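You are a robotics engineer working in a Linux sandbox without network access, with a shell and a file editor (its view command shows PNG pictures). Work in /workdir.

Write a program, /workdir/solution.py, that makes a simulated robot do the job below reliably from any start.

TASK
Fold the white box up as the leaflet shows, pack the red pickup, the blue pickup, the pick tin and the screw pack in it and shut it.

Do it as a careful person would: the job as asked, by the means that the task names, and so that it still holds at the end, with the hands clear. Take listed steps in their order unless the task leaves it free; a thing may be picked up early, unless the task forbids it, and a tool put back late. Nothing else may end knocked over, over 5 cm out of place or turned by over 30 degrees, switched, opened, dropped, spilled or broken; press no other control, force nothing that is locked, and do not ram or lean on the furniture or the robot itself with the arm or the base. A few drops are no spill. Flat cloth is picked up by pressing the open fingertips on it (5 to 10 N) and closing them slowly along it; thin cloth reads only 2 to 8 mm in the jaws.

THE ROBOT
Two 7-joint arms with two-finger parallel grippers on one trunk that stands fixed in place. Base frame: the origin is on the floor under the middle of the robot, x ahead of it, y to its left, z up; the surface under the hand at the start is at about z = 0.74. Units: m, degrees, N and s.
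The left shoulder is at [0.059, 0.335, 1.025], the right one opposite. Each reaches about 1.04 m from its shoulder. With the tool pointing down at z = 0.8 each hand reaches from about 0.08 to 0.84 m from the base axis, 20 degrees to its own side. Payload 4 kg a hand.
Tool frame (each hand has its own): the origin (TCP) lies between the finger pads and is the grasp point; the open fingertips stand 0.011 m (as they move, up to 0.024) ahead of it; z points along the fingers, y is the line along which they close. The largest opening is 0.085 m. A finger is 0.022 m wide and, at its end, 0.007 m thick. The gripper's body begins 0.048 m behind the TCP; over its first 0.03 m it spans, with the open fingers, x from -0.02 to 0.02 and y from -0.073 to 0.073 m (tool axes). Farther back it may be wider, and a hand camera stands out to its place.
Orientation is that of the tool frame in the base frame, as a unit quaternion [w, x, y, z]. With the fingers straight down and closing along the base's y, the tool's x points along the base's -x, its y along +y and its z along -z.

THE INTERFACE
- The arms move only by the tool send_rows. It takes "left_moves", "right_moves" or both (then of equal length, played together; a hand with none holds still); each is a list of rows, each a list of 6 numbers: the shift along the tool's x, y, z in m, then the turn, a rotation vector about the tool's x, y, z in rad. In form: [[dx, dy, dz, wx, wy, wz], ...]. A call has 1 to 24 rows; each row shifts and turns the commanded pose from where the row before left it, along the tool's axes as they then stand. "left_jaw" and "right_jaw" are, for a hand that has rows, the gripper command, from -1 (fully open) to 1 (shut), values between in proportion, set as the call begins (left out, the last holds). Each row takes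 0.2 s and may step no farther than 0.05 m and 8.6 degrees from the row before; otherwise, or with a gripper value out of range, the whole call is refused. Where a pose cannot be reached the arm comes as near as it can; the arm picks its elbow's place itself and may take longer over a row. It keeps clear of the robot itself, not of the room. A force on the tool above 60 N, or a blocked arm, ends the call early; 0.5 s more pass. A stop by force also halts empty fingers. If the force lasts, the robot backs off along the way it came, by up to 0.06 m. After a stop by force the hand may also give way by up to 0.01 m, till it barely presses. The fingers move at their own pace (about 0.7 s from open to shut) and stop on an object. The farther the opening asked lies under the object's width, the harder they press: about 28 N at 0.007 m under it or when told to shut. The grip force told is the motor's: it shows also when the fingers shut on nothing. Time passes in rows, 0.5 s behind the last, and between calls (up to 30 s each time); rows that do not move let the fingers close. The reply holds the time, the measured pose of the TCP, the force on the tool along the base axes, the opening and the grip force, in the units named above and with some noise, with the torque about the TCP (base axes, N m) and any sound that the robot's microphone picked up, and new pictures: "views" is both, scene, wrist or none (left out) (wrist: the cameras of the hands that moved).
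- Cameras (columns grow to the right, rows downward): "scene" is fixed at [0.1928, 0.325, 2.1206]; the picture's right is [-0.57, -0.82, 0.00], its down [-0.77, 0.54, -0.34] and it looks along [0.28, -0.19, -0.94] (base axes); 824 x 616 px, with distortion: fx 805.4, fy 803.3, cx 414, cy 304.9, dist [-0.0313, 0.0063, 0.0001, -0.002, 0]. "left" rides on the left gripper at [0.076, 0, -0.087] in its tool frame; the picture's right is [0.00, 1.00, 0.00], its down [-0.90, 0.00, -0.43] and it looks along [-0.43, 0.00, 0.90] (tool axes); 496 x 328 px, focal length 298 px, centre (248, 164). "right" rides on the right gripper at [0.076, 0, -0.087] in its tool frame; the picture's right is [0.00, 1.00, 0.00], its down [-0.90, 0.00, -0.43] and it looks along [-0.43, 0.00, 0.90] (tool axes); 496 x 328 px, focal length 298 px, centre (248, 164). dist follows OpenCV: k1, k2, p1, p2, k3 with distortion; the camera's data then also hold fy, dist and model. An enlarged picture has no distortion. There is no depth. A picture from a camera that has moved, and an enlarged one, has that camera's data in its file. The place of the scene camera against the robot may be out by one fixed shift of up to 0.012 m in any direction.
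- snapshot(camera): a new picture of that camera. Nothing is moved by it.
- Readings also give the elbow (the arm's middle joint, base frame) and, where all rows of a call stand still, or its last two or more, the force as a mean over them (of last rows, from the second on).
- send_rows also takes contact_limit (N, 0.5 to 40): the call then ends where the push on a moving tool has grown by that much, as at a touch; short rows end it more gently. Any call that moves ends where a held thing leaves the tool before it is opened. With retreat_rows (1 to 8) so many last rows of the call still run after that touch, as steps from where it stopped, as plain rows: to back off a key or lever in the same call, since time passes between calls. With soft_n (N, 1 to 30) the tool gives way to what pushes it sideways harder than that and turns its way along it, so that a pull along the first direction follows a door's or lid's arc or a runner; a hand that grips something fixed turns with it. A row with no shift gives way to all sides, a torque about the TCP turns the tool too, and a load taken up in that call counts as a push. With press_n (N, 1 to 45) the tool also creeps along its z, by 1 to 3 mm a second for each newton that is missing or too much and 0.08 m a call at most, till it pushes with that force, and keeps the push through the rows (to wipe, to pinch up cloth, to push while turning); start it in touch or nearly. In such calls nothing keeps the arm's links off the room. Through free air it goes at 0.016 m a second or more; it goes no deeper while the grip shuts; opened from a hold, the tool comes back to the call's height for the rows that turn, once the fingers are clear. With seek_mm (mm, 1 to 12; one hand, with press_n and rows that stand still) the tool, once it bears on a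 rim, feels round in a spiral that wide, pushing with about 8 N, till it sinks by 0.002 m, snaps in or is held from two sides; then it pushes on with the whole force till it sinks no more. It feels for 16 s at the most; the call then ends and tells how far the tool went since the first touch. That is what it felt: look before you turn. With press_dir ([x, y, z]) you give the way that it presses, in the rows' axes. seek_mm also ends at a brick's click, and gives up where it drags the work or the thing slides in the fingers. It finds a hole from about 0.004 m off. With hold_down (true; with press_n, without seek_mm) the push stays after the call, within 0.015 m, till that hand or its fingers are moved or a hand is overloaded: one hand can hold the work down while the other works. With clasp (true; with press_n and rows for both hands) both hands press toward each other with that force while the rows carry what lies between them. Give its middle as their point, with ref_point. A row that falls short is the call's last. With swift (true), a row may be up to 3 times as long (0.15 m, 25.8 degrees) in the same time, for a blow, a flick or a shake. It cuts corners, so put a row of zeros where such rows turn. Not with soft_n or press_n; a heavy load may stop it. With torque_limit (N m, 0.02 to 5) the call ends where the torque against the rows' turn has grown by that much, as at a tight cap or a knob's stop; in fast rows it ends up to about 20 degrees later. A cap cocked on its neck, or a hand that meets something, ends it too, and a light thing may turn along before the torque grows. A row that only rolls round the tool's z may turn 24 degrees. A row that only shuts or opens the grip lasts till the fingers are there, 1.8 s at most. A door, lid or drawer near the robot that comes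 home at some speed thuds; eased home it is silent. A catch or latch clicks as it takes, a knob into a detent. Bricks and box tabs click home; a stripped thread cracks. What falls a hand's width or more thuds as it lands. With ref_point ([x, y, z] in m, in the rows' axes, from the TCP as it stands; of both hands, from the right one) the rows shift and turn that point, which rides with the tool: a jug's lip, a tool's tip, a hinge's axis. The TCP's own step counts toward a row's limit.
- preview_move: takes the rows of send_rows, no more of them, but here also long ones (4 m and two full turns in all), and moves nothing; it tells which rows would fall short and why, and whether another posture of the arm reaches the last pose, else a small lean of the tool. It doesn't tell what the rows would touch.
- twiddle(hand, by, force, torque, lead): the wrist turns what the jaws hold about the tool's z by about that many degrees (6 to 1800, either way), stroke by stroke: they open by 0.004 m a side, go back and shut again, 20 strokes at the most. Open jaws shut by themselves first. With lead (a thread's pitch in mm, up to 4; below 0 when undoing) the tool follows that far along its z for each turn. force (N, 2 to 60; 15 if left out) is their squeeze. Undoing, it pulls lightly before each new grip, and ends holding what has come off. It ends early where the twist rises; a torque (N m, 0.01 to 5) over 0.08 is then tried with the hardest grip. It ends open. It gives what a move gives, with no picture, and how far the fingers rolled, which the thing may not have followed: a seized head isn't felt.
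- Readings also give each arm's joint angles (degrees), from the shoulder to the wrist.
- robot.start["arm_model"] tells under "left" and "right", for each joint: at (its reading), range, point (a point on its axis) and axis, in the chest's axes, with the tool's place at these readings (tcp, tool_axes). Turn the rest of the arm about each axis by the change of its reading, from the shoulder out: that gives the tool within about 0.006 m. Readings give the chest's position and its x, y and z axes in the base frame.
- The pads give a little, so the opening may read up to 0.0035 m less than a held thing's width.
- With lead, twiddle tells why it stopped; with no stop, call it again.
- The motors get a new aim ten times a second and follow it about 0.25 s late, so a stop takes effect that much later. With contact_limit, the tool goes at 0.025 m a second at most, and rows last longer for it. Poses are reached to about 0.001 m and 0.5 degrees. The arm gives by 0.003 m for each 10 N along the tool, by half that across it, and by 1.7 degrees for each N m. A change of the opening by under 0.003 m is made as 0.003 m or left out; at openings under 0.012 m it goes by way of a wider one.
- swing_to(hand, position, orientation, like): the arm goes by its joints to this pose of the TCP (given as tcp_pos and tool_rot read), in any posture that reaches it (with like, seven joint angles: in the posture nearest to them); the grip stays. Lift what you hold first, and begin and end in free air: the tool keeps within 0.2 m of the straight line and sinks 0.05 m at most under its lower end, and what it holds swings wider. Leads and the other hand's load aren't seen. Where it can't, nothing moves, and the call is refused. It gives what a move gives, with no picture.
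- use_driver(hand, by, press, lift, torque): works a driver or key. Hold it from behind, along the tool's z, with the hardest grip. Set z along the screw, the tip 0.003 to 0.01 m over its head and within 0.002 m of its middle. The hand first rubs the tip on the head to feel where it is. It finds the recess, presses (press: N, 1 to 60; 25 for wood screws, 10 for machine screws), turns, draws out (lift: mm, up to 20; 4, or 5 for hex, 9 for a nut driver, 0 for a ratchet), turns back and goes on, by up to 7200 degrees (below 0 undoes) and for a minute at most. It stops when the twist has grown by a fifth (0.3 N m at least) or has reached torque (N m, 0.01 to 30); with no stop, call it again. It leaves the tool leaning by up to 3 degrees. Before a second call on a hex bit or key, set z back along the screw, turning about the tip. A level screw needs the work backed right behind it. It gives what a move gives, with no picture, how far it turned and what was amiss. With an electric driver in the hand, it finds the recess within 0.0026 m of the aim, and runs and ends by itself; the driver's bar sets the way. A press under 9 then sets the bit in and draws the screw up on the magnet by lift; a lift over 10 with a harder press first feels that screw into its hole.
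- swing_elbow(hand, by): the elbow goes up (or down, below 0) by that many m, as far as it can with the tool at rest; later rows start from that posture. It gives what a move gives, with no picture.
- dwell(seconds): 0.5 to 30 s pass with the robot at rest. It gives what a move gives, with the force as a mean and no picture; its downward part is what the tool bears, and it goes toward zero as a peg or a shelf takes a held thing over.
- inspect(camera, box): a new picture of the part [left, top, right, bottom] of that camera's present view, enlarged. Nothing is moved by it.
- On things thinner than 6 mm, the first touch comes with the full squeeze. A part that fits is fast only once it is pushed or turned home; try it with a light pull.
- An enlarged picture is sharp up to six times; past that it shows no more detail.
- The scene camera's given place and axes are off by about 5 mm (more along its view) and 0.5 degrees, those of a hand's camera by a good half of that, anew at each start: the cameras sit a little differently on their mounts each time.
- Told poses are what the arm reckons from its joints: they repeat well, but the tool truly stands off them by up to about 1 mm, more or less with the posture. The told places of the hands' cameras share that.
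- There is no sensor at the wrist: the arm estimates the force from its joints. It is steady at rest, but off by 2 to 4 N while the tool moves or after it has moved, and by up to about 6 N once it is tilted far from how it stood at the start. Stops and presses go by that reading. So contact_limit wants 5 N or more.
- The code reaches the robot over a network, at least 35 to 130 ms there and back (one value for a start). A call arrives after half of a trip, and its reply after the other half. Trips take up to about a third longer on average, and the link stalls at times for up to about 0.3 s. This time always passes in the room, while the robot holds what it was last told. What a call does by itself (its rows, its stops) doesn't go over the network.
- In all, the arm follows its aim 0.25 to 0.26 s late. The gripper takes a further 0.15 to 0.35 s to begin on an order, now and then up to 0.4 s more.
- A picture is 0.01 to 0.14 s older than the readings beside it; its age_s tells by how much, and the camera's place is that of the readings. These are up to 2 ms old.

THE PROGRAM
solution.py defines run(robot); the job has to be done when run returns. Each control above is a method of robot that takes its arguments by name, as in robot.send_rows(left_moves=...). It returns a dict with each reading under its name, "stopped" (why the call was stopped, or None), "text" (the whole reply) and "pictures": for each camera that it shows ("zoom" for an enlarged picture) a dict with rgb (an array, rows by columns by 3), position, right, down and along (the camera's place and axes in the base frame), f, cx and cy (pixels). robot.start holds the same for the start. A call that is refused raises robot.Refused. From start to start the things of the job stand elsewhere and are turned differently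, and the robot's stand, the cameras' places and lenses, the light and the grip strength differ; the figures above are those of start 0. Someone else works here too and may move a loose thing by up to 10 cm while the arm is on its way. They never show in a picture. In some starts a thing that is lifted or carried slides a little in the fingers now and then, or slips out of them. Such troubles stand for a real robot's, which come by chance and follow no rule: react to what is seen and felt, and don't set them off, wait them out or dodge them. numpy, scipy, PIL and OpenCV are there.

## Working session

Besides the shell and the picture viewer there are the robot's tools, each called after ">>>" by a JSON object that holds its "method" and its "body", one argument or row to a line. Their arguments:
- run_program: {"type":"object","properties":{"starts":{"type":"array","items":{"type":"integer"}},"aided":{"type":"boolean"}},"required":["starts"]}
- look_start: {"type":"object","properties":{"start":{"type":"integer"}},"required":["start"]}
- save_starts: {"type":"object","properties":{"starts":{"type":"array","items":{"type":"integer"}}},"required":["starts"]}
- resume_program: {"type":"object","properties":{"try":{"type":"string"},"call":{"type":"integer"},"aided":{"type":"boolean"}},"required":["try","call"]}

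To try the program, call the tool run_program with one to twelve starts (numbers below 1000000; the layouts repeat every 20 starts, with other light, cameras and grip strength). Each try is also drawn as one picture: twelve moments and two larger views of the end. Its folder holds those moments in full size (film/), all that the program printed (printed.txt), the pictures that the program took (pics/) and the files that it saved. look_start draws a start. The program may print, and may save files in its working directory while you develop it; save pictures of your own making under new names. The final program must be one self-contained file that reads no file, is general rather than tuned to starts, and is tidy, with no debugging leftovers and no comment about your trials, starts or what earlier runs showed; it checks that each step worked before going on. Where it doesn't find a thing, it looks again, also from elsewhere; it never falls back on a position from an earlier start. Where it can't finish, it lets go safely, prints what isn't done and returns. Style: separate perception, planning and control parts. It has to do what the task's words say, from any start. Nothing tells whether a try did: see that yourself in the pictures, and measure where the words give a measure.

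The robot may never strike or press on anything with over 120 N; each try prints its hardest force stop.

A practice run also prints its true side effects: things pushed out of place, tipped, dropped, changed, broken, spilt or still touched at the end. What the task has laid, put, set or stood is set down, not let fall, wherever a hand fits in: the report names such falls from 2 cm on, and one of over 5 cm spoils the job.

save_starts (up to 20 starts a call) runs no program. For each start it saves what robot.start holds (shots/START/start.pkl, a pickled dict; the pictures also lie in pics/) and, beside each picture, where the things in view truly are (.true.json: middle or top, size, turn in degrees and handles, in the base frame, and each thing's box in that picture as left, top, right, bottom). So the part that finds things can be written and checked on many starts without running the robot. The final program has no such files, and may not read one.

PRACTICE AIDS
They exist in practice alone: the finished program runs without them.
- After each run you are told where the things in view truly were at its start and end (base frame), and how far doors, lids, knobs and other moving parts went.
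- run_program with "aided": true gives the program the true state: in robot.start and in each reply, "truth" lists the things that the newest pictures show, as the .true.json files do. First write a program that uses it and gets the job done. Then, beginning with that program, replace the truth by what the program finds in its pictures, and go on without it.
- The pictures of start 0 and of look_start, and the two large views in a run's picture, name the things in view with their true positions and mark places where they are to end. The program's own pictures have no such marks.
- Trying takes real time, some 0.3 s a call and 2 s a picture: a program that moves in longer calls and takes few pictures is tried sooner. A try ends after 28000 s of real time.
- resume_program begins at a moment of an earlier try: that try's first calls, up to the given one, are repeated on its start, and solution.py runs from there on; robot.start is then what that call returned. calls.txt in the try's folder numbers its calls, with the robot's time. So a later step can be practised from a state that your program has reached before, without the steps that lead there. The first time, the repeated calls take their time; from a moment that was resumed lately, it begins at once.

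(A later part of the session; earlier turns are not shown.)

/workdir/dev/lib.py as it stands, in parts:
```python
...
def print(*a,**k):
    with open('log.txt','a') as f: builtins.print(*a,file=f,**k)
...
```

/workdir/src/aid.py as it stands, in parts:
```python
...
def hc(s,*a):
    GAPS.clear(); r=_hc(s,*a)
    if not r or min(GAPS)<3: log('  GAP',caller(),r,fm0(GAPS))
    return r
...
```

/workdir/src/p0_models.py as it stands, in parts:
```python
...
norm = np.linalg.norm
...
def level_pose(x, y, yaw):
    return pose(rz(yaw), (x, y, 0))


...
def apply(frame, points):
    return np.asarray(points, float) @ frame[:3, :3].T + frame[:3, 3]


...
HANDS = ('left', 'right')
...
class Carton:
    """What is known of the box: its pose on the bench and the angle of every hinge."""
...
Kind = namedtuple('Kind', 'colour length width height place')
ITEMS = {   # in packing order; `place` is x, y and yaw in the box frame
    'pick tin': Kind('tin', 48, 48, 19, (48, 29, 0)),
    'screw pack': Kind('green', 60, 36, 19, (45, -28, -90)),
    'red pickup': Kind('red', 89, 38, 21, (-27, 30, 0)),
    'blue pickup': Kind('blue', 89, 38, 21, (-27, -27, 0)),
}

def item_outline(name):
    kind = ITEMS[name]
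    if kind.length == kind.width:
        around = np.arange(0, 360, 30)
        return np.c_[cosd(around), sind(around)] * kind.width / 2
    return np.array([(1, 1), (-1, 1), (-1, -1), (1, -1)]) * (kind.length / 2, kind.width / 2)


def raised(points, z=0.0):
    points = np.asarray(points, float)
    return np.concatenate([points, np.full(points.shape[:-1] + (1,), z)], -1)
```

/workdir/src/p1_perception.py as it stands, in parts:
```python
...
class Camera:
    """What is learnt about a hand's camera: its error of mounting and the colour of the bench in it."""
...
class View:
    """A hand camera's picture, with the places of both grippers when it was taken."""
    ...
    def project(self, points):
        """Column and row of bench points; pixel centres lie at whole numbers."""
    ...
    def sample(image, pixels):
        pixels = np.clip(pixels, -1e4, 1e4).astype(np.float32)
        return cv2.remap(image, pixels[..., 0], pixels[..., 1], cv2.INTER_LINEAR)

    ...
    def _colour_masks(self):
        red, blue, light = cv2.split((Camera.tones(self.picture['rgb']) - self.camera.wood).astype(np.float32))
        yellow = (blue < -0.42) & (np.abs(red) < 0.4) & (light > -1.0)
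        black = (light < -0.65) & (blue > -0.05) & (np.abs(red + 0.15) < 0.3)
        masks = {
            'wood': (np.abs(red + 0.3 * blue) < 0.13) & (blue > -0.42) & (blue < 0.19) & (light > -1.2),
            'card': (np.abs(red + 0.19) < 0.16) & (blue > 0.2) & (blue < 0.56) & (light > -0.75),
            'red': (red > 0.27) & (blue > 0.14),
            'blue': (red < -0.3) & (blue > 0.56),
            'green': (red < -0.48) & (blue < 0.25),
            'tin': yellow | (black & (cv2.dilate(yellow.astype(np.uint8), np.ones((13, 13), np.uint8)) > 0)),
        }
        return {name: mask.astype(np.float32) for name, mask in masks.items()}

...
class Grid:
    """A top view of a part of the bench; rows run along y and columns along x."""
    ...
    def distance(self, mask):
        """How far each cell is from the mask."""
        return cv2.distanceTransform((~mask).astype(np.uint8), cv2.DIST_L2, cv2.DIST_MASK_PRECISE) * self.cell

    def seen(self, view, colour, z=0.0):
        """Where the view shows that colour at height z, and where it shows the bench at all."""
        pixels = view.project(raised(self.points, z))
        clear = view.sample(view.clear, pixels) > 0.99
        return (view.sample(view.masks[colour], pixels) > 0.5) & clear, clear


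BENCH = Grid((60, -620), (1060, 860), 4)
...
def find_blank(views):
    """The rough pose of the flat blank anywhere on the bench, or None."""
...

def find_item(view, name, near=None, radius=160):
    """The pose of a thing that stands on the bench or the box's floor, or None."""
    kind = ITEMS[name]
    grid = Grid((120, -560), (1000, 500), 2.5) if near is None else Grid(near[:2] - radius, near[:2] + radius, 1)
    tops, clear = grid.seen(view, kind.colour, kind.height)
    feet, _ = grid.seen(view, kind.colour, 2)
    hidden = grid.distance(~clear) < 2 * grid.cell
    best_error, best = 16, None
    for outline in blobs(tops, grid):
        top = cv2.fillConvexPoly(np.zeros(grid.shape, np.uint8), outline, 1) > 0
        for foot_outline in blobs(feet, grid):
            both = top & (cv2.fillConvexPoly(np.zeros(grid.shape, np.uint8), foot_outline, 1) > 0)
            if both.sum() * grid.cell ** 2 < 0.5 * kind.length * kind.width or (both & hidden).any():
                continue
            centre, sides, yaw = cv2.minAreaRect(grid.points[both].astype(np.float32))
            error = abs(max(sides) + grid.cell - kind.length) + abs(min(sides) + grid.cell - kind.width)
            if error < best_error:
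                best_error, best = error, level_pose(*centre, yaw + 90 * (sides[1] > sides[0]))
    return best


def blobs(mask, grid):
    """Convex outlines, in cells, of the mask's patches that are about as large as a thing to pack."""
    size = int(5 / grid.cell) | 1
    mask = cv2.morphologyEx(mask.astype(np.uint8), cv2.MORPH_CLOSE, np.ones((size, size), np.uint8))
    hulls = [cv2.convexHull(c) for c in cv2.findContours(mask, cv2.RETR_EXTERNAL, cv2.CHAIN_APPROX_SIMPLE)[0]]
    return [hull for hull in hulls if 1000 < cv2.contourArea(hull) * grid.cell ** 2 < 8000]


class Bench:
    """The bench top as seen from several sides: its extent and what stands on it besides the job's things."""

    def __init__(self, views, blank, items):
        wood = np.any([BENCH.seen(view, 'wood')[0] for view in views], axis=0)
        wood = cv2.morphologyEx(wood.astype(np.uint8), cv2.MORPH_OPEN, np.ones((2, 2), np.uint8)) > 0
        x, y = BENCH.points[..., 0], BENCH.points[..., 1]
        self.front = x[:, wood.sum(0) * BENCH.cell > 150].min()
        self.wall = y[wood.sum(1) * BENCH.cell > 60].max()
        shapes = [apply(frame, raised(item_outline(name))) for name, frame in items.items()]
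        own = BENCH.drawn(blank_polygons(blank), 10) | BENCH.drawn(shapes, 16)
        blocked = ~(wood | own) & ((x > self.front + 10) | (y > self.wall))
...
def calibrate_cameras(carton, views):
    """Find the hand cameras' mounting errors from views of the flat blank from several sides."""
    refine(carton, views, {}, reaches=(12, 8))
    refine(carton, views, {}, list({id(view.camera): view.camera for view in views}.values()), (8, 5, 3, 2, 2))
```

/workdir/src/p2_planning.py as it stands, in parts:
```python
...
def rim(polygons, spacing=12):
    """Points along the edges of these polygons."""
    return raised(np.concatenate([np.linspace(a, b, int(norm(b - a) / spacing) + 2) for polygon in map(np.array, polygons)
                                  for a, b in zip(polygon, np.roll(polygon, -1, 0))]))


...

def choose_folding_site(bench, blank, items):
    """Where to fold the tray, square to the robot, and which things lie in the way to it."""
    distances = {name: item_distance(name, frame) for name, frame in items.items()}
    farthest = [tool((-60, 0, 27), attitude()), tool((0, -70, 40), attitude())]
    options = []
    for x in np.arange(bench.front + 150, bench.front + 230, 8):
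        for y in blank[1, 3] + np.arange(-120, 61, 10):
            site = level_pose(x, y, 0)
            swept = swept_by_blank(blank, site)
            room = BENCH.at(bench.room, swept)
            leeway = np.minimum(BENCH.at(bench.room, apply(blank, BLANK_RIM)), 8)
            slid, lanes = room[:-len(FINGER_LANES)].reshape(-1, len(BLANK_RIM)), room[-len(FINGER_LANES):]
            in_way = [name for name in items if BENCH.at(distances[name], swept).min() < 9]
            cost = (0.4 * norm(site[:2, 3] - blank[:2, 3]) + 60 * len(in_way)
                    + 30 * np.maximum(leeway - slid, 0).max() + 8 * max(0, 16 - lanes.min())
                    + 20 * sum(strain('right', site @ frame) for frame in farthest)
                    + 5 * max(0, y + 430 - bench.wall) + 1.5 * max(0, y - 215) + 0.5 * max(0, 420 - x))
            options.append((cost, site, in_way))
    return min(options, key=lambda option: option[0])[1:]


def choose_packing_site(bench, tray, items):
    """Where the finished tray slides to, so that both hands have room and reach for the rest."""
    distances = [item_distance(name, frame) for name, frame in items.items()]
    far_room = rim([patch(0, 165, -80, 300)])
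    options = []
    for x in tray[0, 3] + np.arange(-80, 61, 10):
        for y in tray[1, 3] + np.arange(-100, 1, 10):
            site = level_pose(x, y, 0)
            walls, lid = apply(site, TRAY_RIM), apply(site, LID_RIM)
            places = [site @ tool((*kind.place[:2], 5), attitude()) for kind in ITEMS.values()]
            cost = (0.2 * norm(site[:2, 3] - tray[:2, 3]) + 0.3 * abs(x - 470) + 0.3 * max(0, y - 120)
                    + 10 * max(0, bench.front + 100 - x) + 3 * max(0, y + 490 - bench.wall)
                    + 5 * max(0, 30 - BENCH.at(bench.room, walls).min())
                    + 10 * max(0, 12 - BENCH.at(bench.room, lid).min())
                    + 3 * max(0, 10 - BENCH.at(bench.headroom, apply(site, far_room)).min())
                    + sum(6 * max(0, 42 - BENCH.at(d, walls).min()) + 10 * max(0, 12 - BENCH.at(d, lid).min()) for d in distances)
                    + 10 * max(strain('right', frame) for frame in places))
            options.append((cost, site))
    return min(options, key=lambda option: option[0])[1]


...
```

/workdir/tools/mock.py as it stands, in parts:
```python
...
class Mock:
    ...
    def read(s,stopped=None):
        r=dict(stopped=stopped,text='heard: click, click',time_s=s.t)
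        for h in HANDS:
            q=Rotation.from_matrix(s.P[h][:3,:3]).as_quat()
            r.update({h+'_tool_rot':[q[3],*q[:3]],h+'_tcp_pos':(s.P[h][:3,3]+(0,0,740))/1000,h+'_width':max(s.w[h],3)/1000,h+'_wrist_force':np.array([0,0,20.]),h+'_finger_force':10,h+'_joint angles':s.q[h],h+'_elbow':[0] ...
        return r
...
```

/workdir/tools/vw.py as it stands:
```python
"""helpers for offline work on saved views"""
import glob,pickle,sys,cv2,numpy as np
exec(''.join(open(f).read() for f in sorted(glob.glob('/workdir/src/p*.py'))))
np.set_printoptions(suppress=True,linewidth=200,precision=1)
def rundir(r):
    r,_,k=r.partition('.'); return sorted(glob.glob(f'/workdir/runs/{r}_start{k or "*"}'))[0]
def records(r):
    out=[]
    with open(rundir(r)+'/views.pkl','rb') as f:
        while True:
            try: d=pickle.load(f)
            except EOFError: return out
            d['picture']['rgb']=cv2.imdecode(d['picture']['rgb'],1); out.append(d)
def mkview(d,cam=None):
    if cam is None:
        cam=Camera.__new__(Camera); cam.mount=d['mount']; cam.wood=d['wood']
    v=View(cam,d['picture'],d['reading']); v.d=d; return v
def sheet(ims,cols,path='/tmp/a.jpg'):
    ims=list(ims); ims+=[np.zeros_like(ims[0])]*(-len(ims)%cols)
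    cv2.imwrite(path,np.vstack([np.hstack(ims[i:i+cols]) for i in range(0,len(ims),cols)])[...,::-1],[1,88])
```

View /tmp/a.jpg

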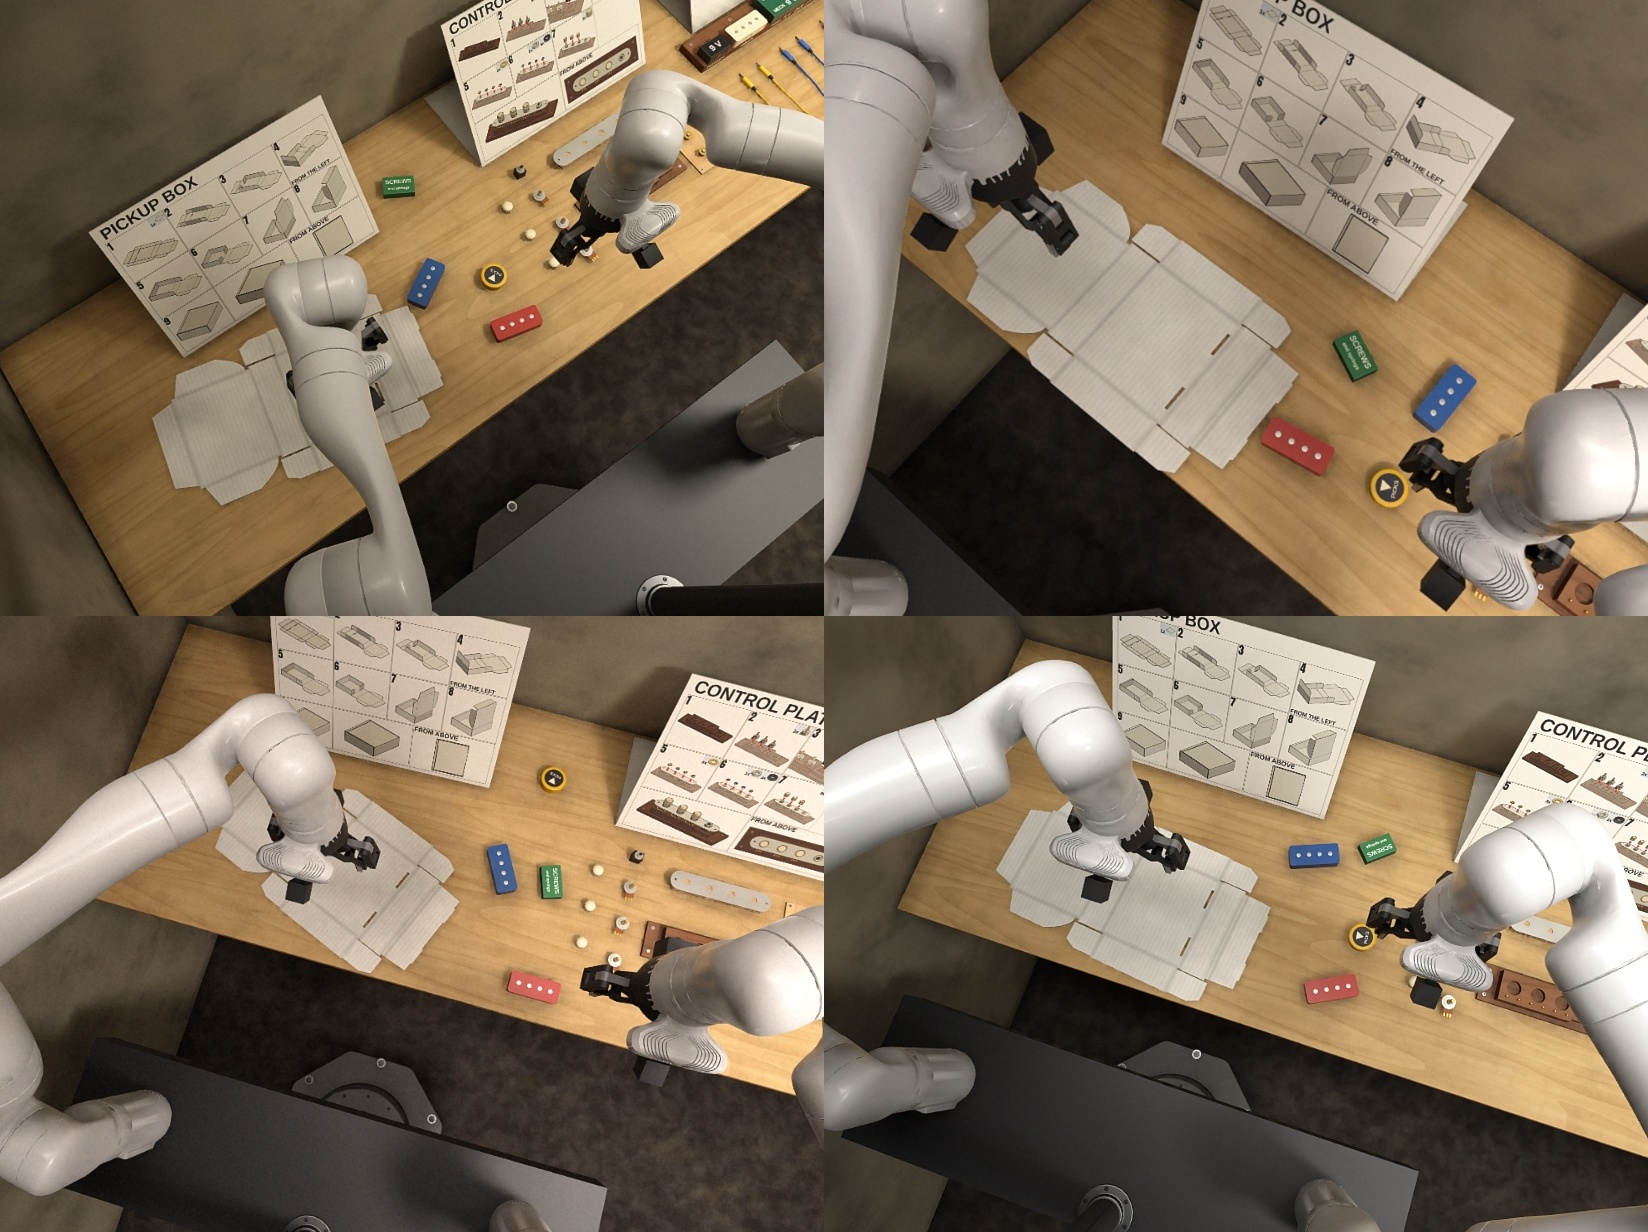

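```bash
cd /workdir && python3 - <<'E'
import re
p='src/p1_perception.py'; s=open(p).read()
s=s.replace("""        yellow = (blue < -0.42) & (np.abs(red) < 0.4) & (light > -1.0)
        black = (light < -0.65) & (blue > -0.05) & (np.abs(red + 0.15) < 0.3)
""","")
s=s.replace("""            'tin': yellow | (black & (cv2.dilate(yellow.astype(np.uint8), np.ones((13, 13), np.uint8)) > 0)),
""","""            'gold': (blue < -0.15) & (np.abs(red) < 0.4) & (light > -1.0),
            'black': (light < -0.35) & (blue > 0.0) & (np.abs(red + 0.15) < 0.3),
""")
old=s[s.index("def find_item("):s.index("def blobs(")]
new='''def find_item(view, name, near=None, radius=160):
    """The pose of a thing that stands on the bench or the box's floor, or None."""
    kind = ITEMS[name]
    grid = Grid((120, -560), (1000, 500), 2.5) if near is None else Grid(near[:2] - radius, near[:2] + radius, 1)
    return find_tin(view, kind, grid) if kind.length == kind.width else find_block(view, kind, grid)


def find_tin(view, kind, grid):
    """The tin is known by its black label within a golden rim."""
    def mean(mask, inner, outer):
        ticks = np.arange(-int(outer / grid.cell), int(outer / grid.cell) + 1) * grid.cell
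        radius = np.hypot(*np.meshgrid(ticks, ticks))
        ring = ((radius >= inner) & (radius <= outer)).astype(np.float32)
        return cv2.filter2D(mask.astype(np.float32), -1, ring / ring.sum(), borderType=cv2.BORDER_CONSTANT)

    black, clear = grid.seen(view, 'black', kind.height)
    gold, _ = grid.seen(view, kind.colour, kind.height)
    score = mean(black, 9, LABEL_RADIUS) - mean(black, LABEL_RADIUS + 1, kind.width / 2 - 2)
    score[(mean(gold, LABEL_RADIUS + 1, kind.width / 2 - 1) < 0.3) | (mean(clear, 0, LABEL_RADIUS + 4) < 0.98)] = 0
    if score.max() < 0.3:
        return None
    peak = norm(grid.points - grid.points.reshape(-1, 2)[score.argmax()], axis=2) < 6
    return level_pose(*np.average(grid.points[peak], 0, np.maximum(score[peak] - 0.8 * score.max(), 0)), 0)


def find_block(view, kind, grid):
    """A block of one colour stands where its outlines at the heights of its top and its foot overlap."""
    tops, clear = grid.seen(view, kind.colour, kind.height)
    feet, _ = grid.seen(view, kind.colour, 2)
    hidden = grid.distance(~clear) < 2 * grid.cell
    best_error, best = 16, None
    for outline in blobs(tops, grid):
        top = cv2.fillConvexPoly(np.zeros(grid.shape, np.uint8), outline, 1) > 0
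        for foot_outline in blobs(feet, grid):
            both = top & (cv2.fillConvexPoly(np.zeros(grid.shape, np.uint8), foot_outline, 1) > 0)
            if both.sum() * grid.cell ** 2 < 0.5 * kind.length * kind.width or (both & hidden).any():
                continue
            centre, sides, yaw = cv2.minAreaRect(grid.points[both].astype(np.float32))
            error = abs(max(sides) + grid.cell - kind.length) + abs(min(sides) + grid.cell - kind.width)
            if error < best_error:
                best_error, best = error, level_pose(*centre, yaw + 90 * (sides[1] > sides[0]))
    return best


'''
s=s.replace(old,new); open(p,'w').write(s)
p='src/p0_models.py'; s=open(p).read()
s=s.replace("Kind('tin', 48","Kind('gold', 48").replace("\n\n\ndef item_outline","\nLABEL_RADIUS = 16.5   # of the tin's lid\n\n\ndef item_outline"); open(p,'w').write(s)
E
cat > tools/items.py <<'E'
"""items.py [RUN ...]: item detection on the start pictures (no args) or on the views of runs"""
exec(open('/workdir/tools/vw.py').read())
import json
def check(tag,v,T,out):
    for n in ITEMS:
        f=find_item(v,n); t=T.get(n)
        if t is None:
            if f is not None: out.append(f'{tag} {n} no-truth {f[:2,3]}')
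            continue
        c=np.array(t['centre'])*1000-(0,0,740); pts=apply(level_pose(*c[:2],t['yaw']),raised(item_outline(n),19)); px=v.project(pts)
        vis=(v.sample(v.clear,px[None])>.99).all()
        if f is None:
            if vis: out.append(f'{tag} {n} MISS')
            continue
        g=find_item(v,n,f[:3,3],80); g=f if g is None else g
        e=norm(g[:2,3]-c[:2]); E.setdefault(n,[]).append(e)
        if e>8: out.append(f'{tag} {n} ERR {e:.0f}')
E={}; out=[]
if len(sys.argv)<2:
    for i in range(20):
        st=pickle.load(open(f'/workdir/shots/{i}/start.pkl','rb'))
        T={t['name']:t for c in('scene','left','right') for t in json.load(open(f'/workdir/shots/{i}/pics/000_{c}.true.json'))['things']}
        for h in HANDS: check(f'{i}{h[0]}',View(Camera(st['pictures'][h]['rgb']),st['pictures'][h],st),T,out)
for r in sys.argv[1:]:
    for d in records(r): check(r+':'+d['tag'],mkview(d),d['truth'],out)
print('\n'.join(out)); print({n:(len(e),round(np.median(e),1),round(max(e),1)) for n,e in E.items()})
E
python3 tools/items.py; python3 tools/items.py 044 053
```

```text
0r screw pack ERR 11
0r blue pickup MISS
2r red pickup MISS
5r red pickup ERR 11
5r blue pickup ERR 9
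7l red pickup MISS
8l blue pickup MISS
15r red pickup MISS
{'blue pickup': (18, np.float64(3.6), np.float64(8.9)), 'pick tin': (23, np.float64(2.9), np.float64(7.6)), 'screw pack': (20, np.float64(2.8), np.float64(11.0)), 'red pickup': (10, np.float64(3.6), np.float64(11.2))}
053:257_pick blue pickup MISS
{'pick tin': (20, np.float64(4.4), np.float64(7.3)), 'screw pack': (4, np.float64(3.1), np.float64(4.7)), 'red pickup': (4, np.float64(3.5), np.float64(4.8)), 'blue pickup': (5, np.float64(3.1), np.float64(4.8))}
```

```bash
cd /workdir && cat > tools/bench.py <<'E'
"""bench.py RUN...: draws the bench maps"""
exec(open('/workdir/tools/vw.py').read())
ims=[]
for r in sys.argv[1:]:
    R=[d for d in records(r) if 'survey' in d['tag']]; st=pickle.load(open(rundir(r)+'/start.pkl','rb'))
    cams={h:Camera(st['pictures'][h]['rgb']) for h in HANDS}
    V=[View(cams[h],st['pictures'][h],st) for h in HANDS]+[mkview(d,cams[d['hand']]) for d in R]
    c=Carton(find_blank(V)); calibrate_cameras(c,V); items={}
    for n in ITEMS:
        s=[f for f in (find_item(v,n) for v in V) if f is not None]
        if s: items[n]=s[-1]
    b=Bench(V,c.frame,items); print(r,'front',b.front,'wall',b.wall,list(items))
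    top=np.zeros(BENCH.shape+(3,),np.uint8); cnt=np.zeros(BENCH.shape)
    for v in V:
        px=v.project(raised(BENCH.points)); cl=v.sample(v.clear,px)>.99
        top[cl]=v.sample(v.picture['rgb'],px)[cl]; cnt+=BENCH.seen(v,'wood')[0]
    m=np.dstack([(b.room==0)*255,np.minimum(cnt*60,255),(b.headroom==0)*255]).astype(np.uint8)
    ims+=[np.ascontiguousarray(np.transpose(a,(1,0,2))[::-1,::-1]) for a in(top,m)]
sheet([cv2.resize(i,None,fx=1.5,fy=1.5) for i in ims],2 if len(ims)<5 else 4)
E
python3 tools/bench.py 044
```

```text
044 front 352 wall 692 ['pick tin', 'screw pack', 'red pickup', 'blue pickup']
```

View /tmp/a.jpg

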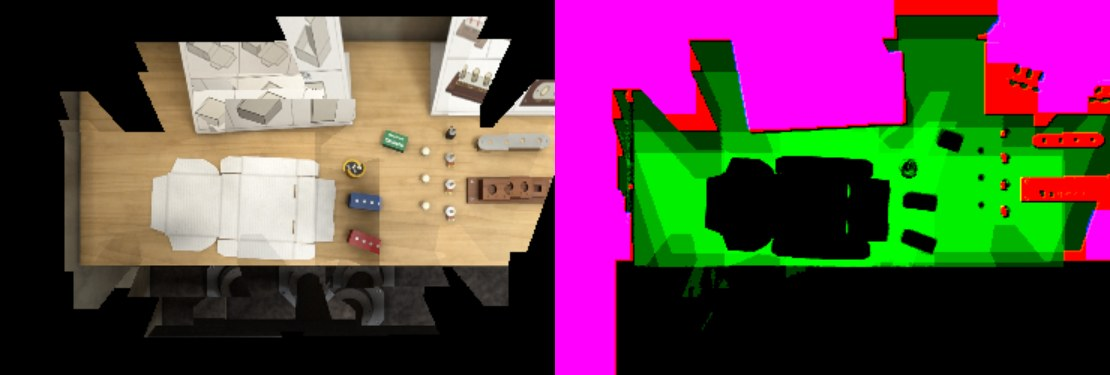

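```bash
cd /workdir && ./mk && (python3 tools/mock.py 2 0 1 3 4 5 6 7 8 9 > /tmp/m1.txt 2>&1 & python3 tools/mock.py 10 11 12 13 14 15 16 17 18 19 > /tmp/m2.txt 2>&1; wait); cat /tmp/m1.txt /tmp/m2.txt | sed 's/\.[0-9]//g; s/folding_site/F/; s/packing_site/P/; s/np.float64//g; s/front [0-9]* wall [0-9]*//g' | cut -c1-520
```

```text
2 t=558 F [503 156 0] [] from [504 146 -2]  ;   GAP fold_side:1431 False [112 92 59 27 30 -4 -31 -35 -19 -15 2 31 45 64 84 86 90] ;   GAP fold_side:1449 False [70 63 33 18 4 3 -17 -28 -39 -27 -7 22 28 33 61 71 100 114] ;   GAP fold_back_ears:1539 False [109 106 100 86 72 60 51 43 37 36 36 38 43 38 28 28 28 4 14 28 52 54] ; P [473 116 0] {} {'fold_side:1444': 4}
0 t=599 F [543 212 0] ['blue pickup'] from [558 232 -12]  ; parking [636 -56 0] ;   GAP fold_side:1431 False [112 92 59 27 30 -4 -31 -35 -19 -15 2 31 45 64 84 86 90] ;   GAP fold_side:1449 False [70 63 33 18 4 3 -17 -28 -39 -27 -7 22 28 33 61 71 100 114] ;   GAP fold_back_ears:1539 False [109 106 100 86 72 60 51 43 37 36 36 38 43 38 28 28 28 4 14 28 52 54] ; P [473 122 0] ; parking [696 -128 0] {'roll_inner_wall:1512r': 729} 
1 t=588 F [451 215 0] ['blue pickup'] from [449 265 1]  ; parking [504 -104 0] ;   GAP fold_side:1431 False [112 92 59 27 30 -4 -31 -35 -19 -15 2 31 45 64 84 86 90] ;   GAP fold_side:1449 False [70 63 33 18 4 3 -17 -28 -39 -27 -7 22 28 33 61 71 100 114] ;   GAP fold_back_ears:1539 False [109 106 100 86 72 60 51 43 37 36 36 38 43 38 28 28 28 4 14 28 52 54] ; P [471 125 0] {'survey:1359swing': array([-18.,  15., -26.,  87.,   6.,  81., 171.])} 
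3 t=560 F [495 147 0] [] from [508 177 19]  ;   GAP fold_side:1431 False [112 92 59 27 30 -4 -31 -35 -19 -15 2 31 45 64 84 86 90] ;   GAP fold_side:1449 False [70 63 33 18 4 3 -17 -28 -39 -27 -7 22 28 33 61 71 100 114] ;   GAP fold_back_ears:1539 False [109 106 100 86 72 60 51 43 37 36 36 38 43 38 28 28 28 4 14 28 52 54] ; P [475 77 0] {} 
4 t=588 F [419 67 0] [] from [397 57 -9]  ;   GAP fold_side:1431 False [112 92 59 27 30 -4 -31 -35 -19 -15 2 31 45 64 84 86 90] ;   GAP fold_side:1449 False [70 63 33 18 4 3 -17 -28 -39 -27 -7 22 28 33 61 71 100 114] ;   GAP fold_back_ears:1539 False [109 106 100 86 72 60 51 43 37 36 36 38 43 38 28 28 28 4 14 28 52 54] ; P [449 37 0] ; parking [516 -164 22] {} 
5 t=601 F [545 234 0] ['red pickup'] from [530 274 0]  ; parking [456 -44 0] ;   GAP fold_side:1431 False [112 92 59 27 30 -4 -31 -35 -19 -15 2 31 45 64 84 86 90] ;   GAP fold_side:1449 False [70 63 33 18 4 3 -17 -28 -39 -27 -7 22 28 33 61 71 100 114] ;   GAP fold_back_ears:1539 False [109 106 100 86 72 60 51 43 37 36 36 38 43 38 28 28 28 4 14 28 52 54] ; P [495 134 0] ; parking [588 -44 0] {'survey:1359swing': array([ -51.,   59.,  171.,  141.,   35.,  113., -120.]), 'survey:1366swing': array([-29., 122., 171., 10
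6 t=582 F [353 199 0] [] from [358 239 -28]  ;   GAP fold_side:1431 False [112 92 59 27 30 -4 -31 -35 -19 -15 2 31 45 64 84 86 90] ;   GAP fold_side:1449 False [70 63 33 18 4 3 -17 -28 -39 -27 -7 22 28 33 61 71 100 114] ;   GAP fold_back_ears:1539 False [109 106 100 86 72 60 51 43 37 36 36 38 43 38 28 28 28 4 14 28 52 54] ; P [353 119 0] ; parking [456 -56 0] {'survey:1359swing': array([-12.,  15., -20.,  86.,   5.,  81., 171.]), 'fold_ear:1472swing': array([-16.,  20., -20., 141., -21.,  31.,  16.]), 'fold_ear:147
7 t=579 F [535 189 0] [] from [539 189 7]  ;   GAP fold_side:1431 False [112 92 59 27 30 -4 -31 -35 -19 -15 2 31 45 64 84 86 90] ;   GAP fold_side:1449 False [70 63 33 18 4 3 -17 -28 -39 -27 -7 22 28 33 61 71 100 114] ;   GAP fold_back_ears:1539 False [109 106 100 86 72 60 51 43 37 36 36 38 43 38 28 28 28 4 14 28 52 54] ; P [475 119 0] ; parking [696 -128 -13] {} 
8 t=609 F [550 213 0] ['blue pickup'] from [580 283 2]  ; parking [648 -56 0] ;   GAP fold_side:1431 False [112 92 59 27 30 -4 -31 -35 -19 -15 2 31 45 64 84 86 90] ;   GAP fold_side:1449 False [70 63 33 18 4 3 -17 -28 -39 -27 -7 22 28 33 61 71 100 114] ;   GAP fold_back_ears:1539 False [109 106 100 86 72 60 51 43 37 36 36 38 43 38 28 28 28 4 14 28 52 54] ; P [470 123 0] ; parking [696 -128 0] {'roll_inner_wall:1512r': 735} 
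9 t=562 F [487 210 0] [] from [486 240 -8]  ;   GAP fold_side:1431 False [112 92 59 27 30 -4 -31 -35 -19 -15 2 31 45 64 84 86 90] ;   GAP fold_side:1449 False [70 63 33 18 4 3 -17 -28 -39 -27 -7 22 28 33 61 71 100 114] ;   GAP fold_back_ears:1539 False [109 106 100 86 72 60 51 43 37 36 36 38 43 38 28 28 28 4 14 28 52 54] ; P [467 120 0] {} 
10 t=557 F [445 199 0] [] from [445 199 16]  ;   GAP fold_side:1431 False [112 92 59 27 30 -4 -31 -35 -19 -15 2 31 45 64 84 86 90] ;   GAP fold_side:1449 False [70 63 33 18 4 3 -17 -28 -39 -27 -7 22 28 33 61 71 100 114] ;   GAP fold_back_ears:1539 False [109 106 100 86 72 60 51 43 37 36 36 38 43 38 28 28 28 4 14 28 52 54] ; P [465 119 0] {} {'fold_side:1444': 4}
11 t=581 F [566 101 0] [] from [570 101 -23]  ;   GAP fold_side:1431 False [112 92 59 27 30 -4 -31 -35 -19 -15 2 31 45 64 84 86 90] ;   GAP fold_side:1449 False [70 63 33 18 4 3 -17 -28 -39 -27 -7 22 28 33 61 71 100 114] ;   GAP fold_back_ears:1539 False [109 106 100 86 72 60 51 43 37 36 36 38 43 38 28 28 28 4 14 28 52 54] ; P [506 101 0] ; parking [648 -68 76] {'lead_wings_in:1713l': 728} 
12 t=561 F [482 86 0] [] from [481 86 -6]  ;   GAP fold_side:1431 False [112 92 59 27 30 -4 -31 -35 -19 -15 2 31 45 64 84 86 90] ;   GAP fold_side:1449 False [70 63 33 18 4 3 -17 -28 -39 -27 -7 22 28 33 61 71 100 114] ;   GAP fold_back_ears:1539 False [109 106 100 86 72 60 51 43 37 36 36 38 43 38 28 28 28 4 14 28 52 54] ; P [472 86 0] {} 
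13 t=581 F [490 260 0] ['blue pickup'] from [521 290 28]  ; parking [372 4 0] ;   GAP fold_side:1431 False [112 92 59 27 30 -4 -31 -35 -19 -15 2 31 45 64 84 86 90] ;   GAP fold_side:1449 False [70 63 33 18 4 3 -17 -28 -39 -27 -7 22 28 33 61 71 100 114] ;   GAP fold_back_ears:1539 False [109 106 100 86 72 60 51 43 37 36 36 38 43 38 28 28 28 4 14 28 52 54] ; P [460 190 0] {'roll_inner_wall:1512r': 733, 'carry:1651r': 726, 'pack_item:1687r': 730} 
14 t=574 F [525 192 0] [] from [545 192 16]  ;   GAP fold_side:1431 False [112 92 59 27 30 -4 -31 -35 -19 -15 2 31 45 64 84 86 90] ;   GAP fold_side:1449 False [70 63 33 18 4 3 -17 -28 -39 -27 -7 22 28 33 61 71 100 114] ;   GAP fold_back_ears:1539 False [109 106 100 86 72 60 51 43 37 36 36 38 43 38 28 28 28 4 14 28 52 54] ; P [475 122 0] ; parking [708 -188 -97] {} 
15 t=594 F [505 195 0] [] from [509 165 20]  ;   GAP fold_side:1431 False [112 92 59 27 30 -4 -31 -35 -19 -15 2 31 45 64 84 86 90] ;   GAP fold_side:1449 False [70 63 33 18 4 3 -17 -28 -39 -27 -7 22 28 33 61 71 100 114] ;   GAP fold_back_ears:1539 False [109 106 100 86 72 60 51 43 37 36 36 38 43 38 28 28 28 4 14 28 52 54] ; P [475 125 0] ; parking [480 -152 -156] ; parking [696 -128 0] {'pick:1611r': 226, 'pick:1626r': 226, 'pick:1627r': 250, 'carry:1644r': 741, 'carry:1647r': 739, 'carry:1648r': 739, 'carry:1649r'
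16 t=558 F [455 87 0] [] from [452 87 -7]  ;   GAP fold_side:1431 False [112 92 59 27 30 -4 -31 -35 -19 -15 2 31 45 64 84 86 90] ;   GAP fold_side:1449 False [70 63 33 18 4 3 -17 -28 -39 -27 -7 22 28 33 61 71 100 114] ;   GAP fold_back_ears:1539 False [109 106 100 86 72 60 51 43 37 36 36 38 43 38 28 28 28 4 14 28 52 54] ; P [465 37 0] {} 
17 t=560 F [527 117 0] [] from [511 97 23]  ;   GAP fold_side:1431 False [112 92 59 27 30 -4 -31 -35 -19 -15 2 31 45 64 84 86 90] ;   GAP fold_side:1449 False [70 63 33 18 4 3 -17 -28 -39 -27 -7 22 28 33 61 71 100 114] ;   GAP fold_back_ears:1539 False [109 106 100 86 72 60 51 43 37 36 36 38 43 38 28 28 28 4 14 28 52 54] ; P [477 117 0] {} 
18 t=570 F [410 129 0] [] from [379 129 3]  ;   GAP fold_side:1431 False [112 92 59 27 30 -4 -31 -35 -19 -15 2 31 45 64 84 86 90] ;   GAP fold_side:1449 False [70 63 33 18 4 3 -17 -28 -39 -27 -7 22 28 33 61 71 100 114] ;   GAP fold_back_ears:1539 False [109 106 100 86 72 60 51 43 37 36 36 38 43 38 28 28 28 4 14 28 52 54] ; P [420 119 0] {} 
19 t=560 F [430 208 0] [] from [453 208 16]  ;   GAP fold_side:1431 False [112 92 59 27 30 -4 -31 -35 -19 -15 2 31 45 64 84 86 90] ;   GAP fold_side:1449 False [70 63 33 18 4 3 -17 -28 -39 -27 -7 22 28 33 61 71 100 114] ;   GAP fold_back_ears:1539 False [109 106 100 86 72 60 51 43 37 36 36 38 43 38 28 28 28 4 14 28 52 54] ; P [440 118 0] {} 
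```

```bash
cd /workdir && sed -i "s/    if not r or min(GAPS)<3: log/    if len(a)<3 and (not r or min(GAPS)<3): log/" src/aid.py && python3 - <<'E'
import pickle,numpy as np
np.set_printoptions(suppress=True,linewidth=200,precision=0)
for i in range(20):
    s=pickle.load(open(f'/workdir/shots/{i}/start.pkl','rb'))
    print(i,np.array(s['left_tcp_pos'])*1000,np.array(s['left_joint angles']),np.array(s['right_tcp_pos'])*1000,np.array(s['right_joint angles']))
print(s['arm_model']['left']['range'],s['arm_model']['right']['range'])
E
grep "^5 \|^6 \|^15 " /tmp/m1.txt /tmp/m2.txt | sed 's/.*{/{/' | cut -c1-900
```

```text
0 [ 492.  231. 1023.] [ -8.  23. -30.  86.  11.  75. 156.] [ 432. -160. 1075.] [ -7.  18. -44.  84.  13.  82. 143.]
1 [ 493.  387. 1032.] [-51.  44. -86.  85.  44.  91. 148.] [ 455.  -66. 1081.] [ 24.  24. -15.  71.   6.  86. 142.]
2 [ 483.  249. 1057.] [-12.  20. -32.  84.  11.  80. 159.] [ 480. -256. 1054.] [-34.  34. -76.  84.  33.  87. 139.]
3 [ 443.  121. 1059.] [ -0.  23. -43.  82.  15.  81. 137.] [ 480. -254.  991.] [-25.  28. -53.  92.  23.  71. 148.]
4 [ 526.  138. 1030.] [  6.  30. -28.  72.  14.  81. 147.] [ 504. -373. 1037.] [  29.   24.   52.   86.  -20.   79. -155.]
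5 [ 492.  389. 1015.] [  37.   31.   72.   91.  -30.   80. -142.] [ 528. -129. 1011.] [  1.  34. -39.  74.  21.  79. 140.]
6 [508. 366. 985.] [-45.  41. -73.  88.  40.  80. 149.] [ 536.  -84. 1009.] [ 11.  36. -31.  68.  18.  81. 140.]
7 [ 417.  193. 1074.] [ -6.  13. -33.  89.   7.  80. 152.] [ 495. -224. 1036.] [-25.  33. -66.  83.  30.  83. 139.]
8 [ 526.  277. 1013.] [-27.  34. -57.  82.  29.  80. 149.] [ 512. -183. 1010.] [-11.  32. -49.  81.  24.  78. 141.]
9 [489. 236. 998.] [-30.  39. -74.  89.  38.  81. 133.] [ 499. -214.  973.] [-19.  34. -54.  89.  28.  72. 140.]
10 [ 425.  175. 1060.] [ -2.  15. -33.  89.   8.  78. 149.] [ 500. -212.  987.] [-17.  32. -51.  88.  25.  73. 143.]
11 [534. 104. 985.] [ 10.  35. -29.  73.  17.  76. 142.] [ 437. -324. 1074.] [-52.  34. -91.  90.  34.  91. 142.]
12 [ 535.   92. 1004.] [ 10.  36. -31.  69.  18.  80. 141.] [ 464. -282. 1058.] [-41.  35. -82.  87.  34.  88. 139.]
13 [568. 308. 987.] [-30.  45. -66.  76.  40.  84. 147.] [ 452.  -80. 1069.] [ 18.  23. -22.  75.   9.  84. 140.]
14 [ 508.  191. 1008.] [-13.  32. -51.  82.  25.  78. 141.] [ 494. -227.  997.] [-21.  31. -55.  88.  26.  75. 143.]
15 [ 514.  179. 1045.] [ -7.  29. -42.  76.  19.  82. 146.] [ 441. -130. 1068.] [  1.  21. -39.  82.  13.  82. 140.]
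16 [ 453.   81. 1030.] [ 15.  25. -27.  81.  11.  77. 138.] [ 454. -299. 1032.] [-46.  39. -88.  93.  39.  86. 136.]
17 [511. 187. 978.] [ -5.  30. -35.  86.  18.  70. 147.] [ 531. -334.  983.] [-36.  39. -64.  85.  35.  78. 150.]
18 [ 373.   45. 1022.] [ 38.  18.  -6.  90.   2.  72. 136.] [ 506. -370. 1037.] [  30.   25.   53.   85.  -20.   80. -155.]
19 [ 496.  221. 1052.] [ -3.  22. -25.  81.   9.  80. 158.] [ 433. -153. 1072.] [ -6.  19. -44.  84.  13.  82. 142.]
[[-175.0, 175.0], [-126.0, 126.0], [-175.0, 175.0], [2.0, 145.0], [-175.0, 175.0], [-117.0, 117.0], [-175.0, 175.0]] [[-175.0, 175.0], [-126.0, 126.0], [-175.0, 175.0], [2.0, 145.0], [-175.0, 175.0], [-117.0, 117.0], [-175.0, 175.0]]
{'survey:1359swing': array([ -51.,   59.,  171.,  141.,   35.,  113., -120.]), 'survey:1366swing': array([-29., 122., 171., 108.,  87., 113.,  32.]), 'survey:1368swing': array([-47., 122., 171., 119., 110., 113.,  -9.]), 'make_room:1394swing': array([-25.,  69., 171.,   6., 171., 113.,  18.]), 'make_room:1399swing': array([ -0.,  66., 171.,   6., 171., 113.,  -3.]), 'drag_blank:1411swing': array([ -2.,  88., 171.,   6., 171., 113.,  -2.]), 'drag_blank:1417swing': array([ -0.,  66., 171.,   6., 171., 113.,  -3.]), 'fold_side:1431swing': array([  4.,  81., 171.,   8., 171., 113., 171.]), 'fold_side:1449swing': array([ -0.,  66., 171.,   6., 171., 113.,  -3.]), 'fold_front_ears:1455swing': array([-12.,  90., 171.,   6., 147., 113.,  96.]), 'roll_inner_wall:1512r': 747, 'fold_back_ears:1539swing': array([ -0.,  66., 171.,   6., 171., 113.,  -3.]), 'fold_back_ears:1547swing': array([ 14.,  66
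{'survey:1359swing': array([-12.,  15., -20.,  86.,   5.,  81., 171.]), 'fold_ear:1472swing': array([-16.,  20., -20., 141., -21.,  31.,  16.]), 'fold_ear:1472l': 246, 'fold_ear:1473l': 250, 'pinch_lid:1587l': 236, 'pinch_lid:1589l': 219, 'pinch_lid:1591l': 237, 'fold_lid_part:1561l': 245, 'fold_lid_part:1571l': 244, 'fold_lid_part:1572l': 244} 
{'pick:1611r': 226, 'pick:1626r': 226, 'pick:1627r': 250, 'carry:1644r': 741, 'carry:1647r': 739, 'carry:1648r': 739, 'carry:1649r': 737, 'carry:1651r': 747} 
```

```bash
cd /workdir && ./pr 044 . 170 | head -24; head -30 runs/044_start2/calls.txt | cut -c1-150
```

```text
STEP 0 find the box and the things call 0 t=0 real=0
1 swing [13 10 -0 88 -1 85 167] E0.32 2.2s
2 survey:1105 l [413.4 240.3 320.7] e[0 0 0] F[-1 1 2] w85 s533 J-0,85,167 E0.32 
3 survey:1105 r [441.3 -149.8 325.9] e[1 0 1] F[-2 -1 -1] w85 s555 J-75,88,127 
11 swing [11 -18 -1 120 6 52 -15] E0.36 12.3s
12 survey:1105 l [379.3 289.7 317.2] e[0 -0 0] F[1 1 1] w85 s379 J-1,52,-15 E0.36 
14 survey:1105 r [379.1 -129.7 317.2] e[-0 0 0] F[-3 -0 -2] w85 s429 J-59,55,-44 
20 swing [-5 22 -0 92 -27 71 105] E0.35 7.9s
21 survey:1112 l [-0.1 20.6 247.5] e[-0 -0 0] F[-0 1 2] w85 s518 J-0,71,105 E0.35 
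22 survey:1112 r [-20.6 -380.3 266.8] e[0 -0 -0] F[-1 -1 -0] w85 s429 J-57,47,-52 
27 survey:1114 r [-19.9 -170.5 246.9] e[0 0 -0] F[1 -1 1] w85 s548 J-81,63,25 
28 survey:1114 l [-0.4 20.6 249.6] e[-0 -0 -0] F[-0 0 2] w85 s519 J-0,71,105 E0.35 
30 swing [-0 -3 5 119 -3 39 7] E0.34 6.4s
31 survey:1114 l [-40.7 150.3 266.8] e[0 0 -0] F[0 -0 2] w85 s385 J5,39,7 E0.34 
STEP 1 lay the blank out with room around it call 35 t=55 real=31
  PLAN choose_folding_site [502.0 155.5 0.0] [] from [503.6 145.5 -2.5] front 352 wall 688
37 swing [24 6 -2 116 19 37 -39] E0.32 5.0s
38 make_room:1145 l [-20.6 40.0 236.7] e[0 -0 -0] F[1 -1 3] w85 s401 J-2,36,-39 E0.32 
39 make_room:1145 r [-29.5 -230.9 180.1] e[1 -1 0] F[1 2 -2] w85 s539 J-69,78,22 
  FIT 041_make_room [503.6 145.5 -2.5] moved [0.0 -0.0 -0.0] 
43 swing [19 37 -0 99 0 44 -17] E0.25 3.1s
44 drag_blank:1157 l [0.2 30.7 -0.9] e[0 1 -1] F[2 1 2] w85 s476 J-0,35,-17 E0.24 
45 drag_blank:1158 l [0.3 30.0 -10.9] e[0 -0 2] F[-2 2 6] w86 s475 J-0,34,-17 E0.24 
46 drag_blank:1158 l [0.3 30.0 -11.1] e[0 0 6] F[-4 2 14] w86 s475 J-0,34,-17 E0.24 
1 2.2 s swing_to
2 3.0 s send_rows
3 4.7 s send_rows
4 5.8 s dwell
5 5.8 s snapshot
6 6.9 s dwell
7 7.0 s snapshot
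8 10.1 s swing_to
9 13.1 s swing_to
10 16.1 s swing_to
11 19.2 s swing_to
12 19.9 s send_rows
13 25.4 s send_rows
14 26.4 s send_rows
15 27.4 s dwell
16 27.5 s snapshot
17 28.5 s dwell
18 28.6 s snapshot
19 33.0 s swing_to
20 36.4 s swing_to
21 37.2 s send_rows
22 39.0 s send_rows
23 40.0 s dwell
24 40.0 s snapshot
25 41.1 s dwell
26 41.2 s snapshot
27 44.6 s send_rows
28 45.4 s send_rows
29 48.5 s swing_to
30 51.8 s swing_to
```

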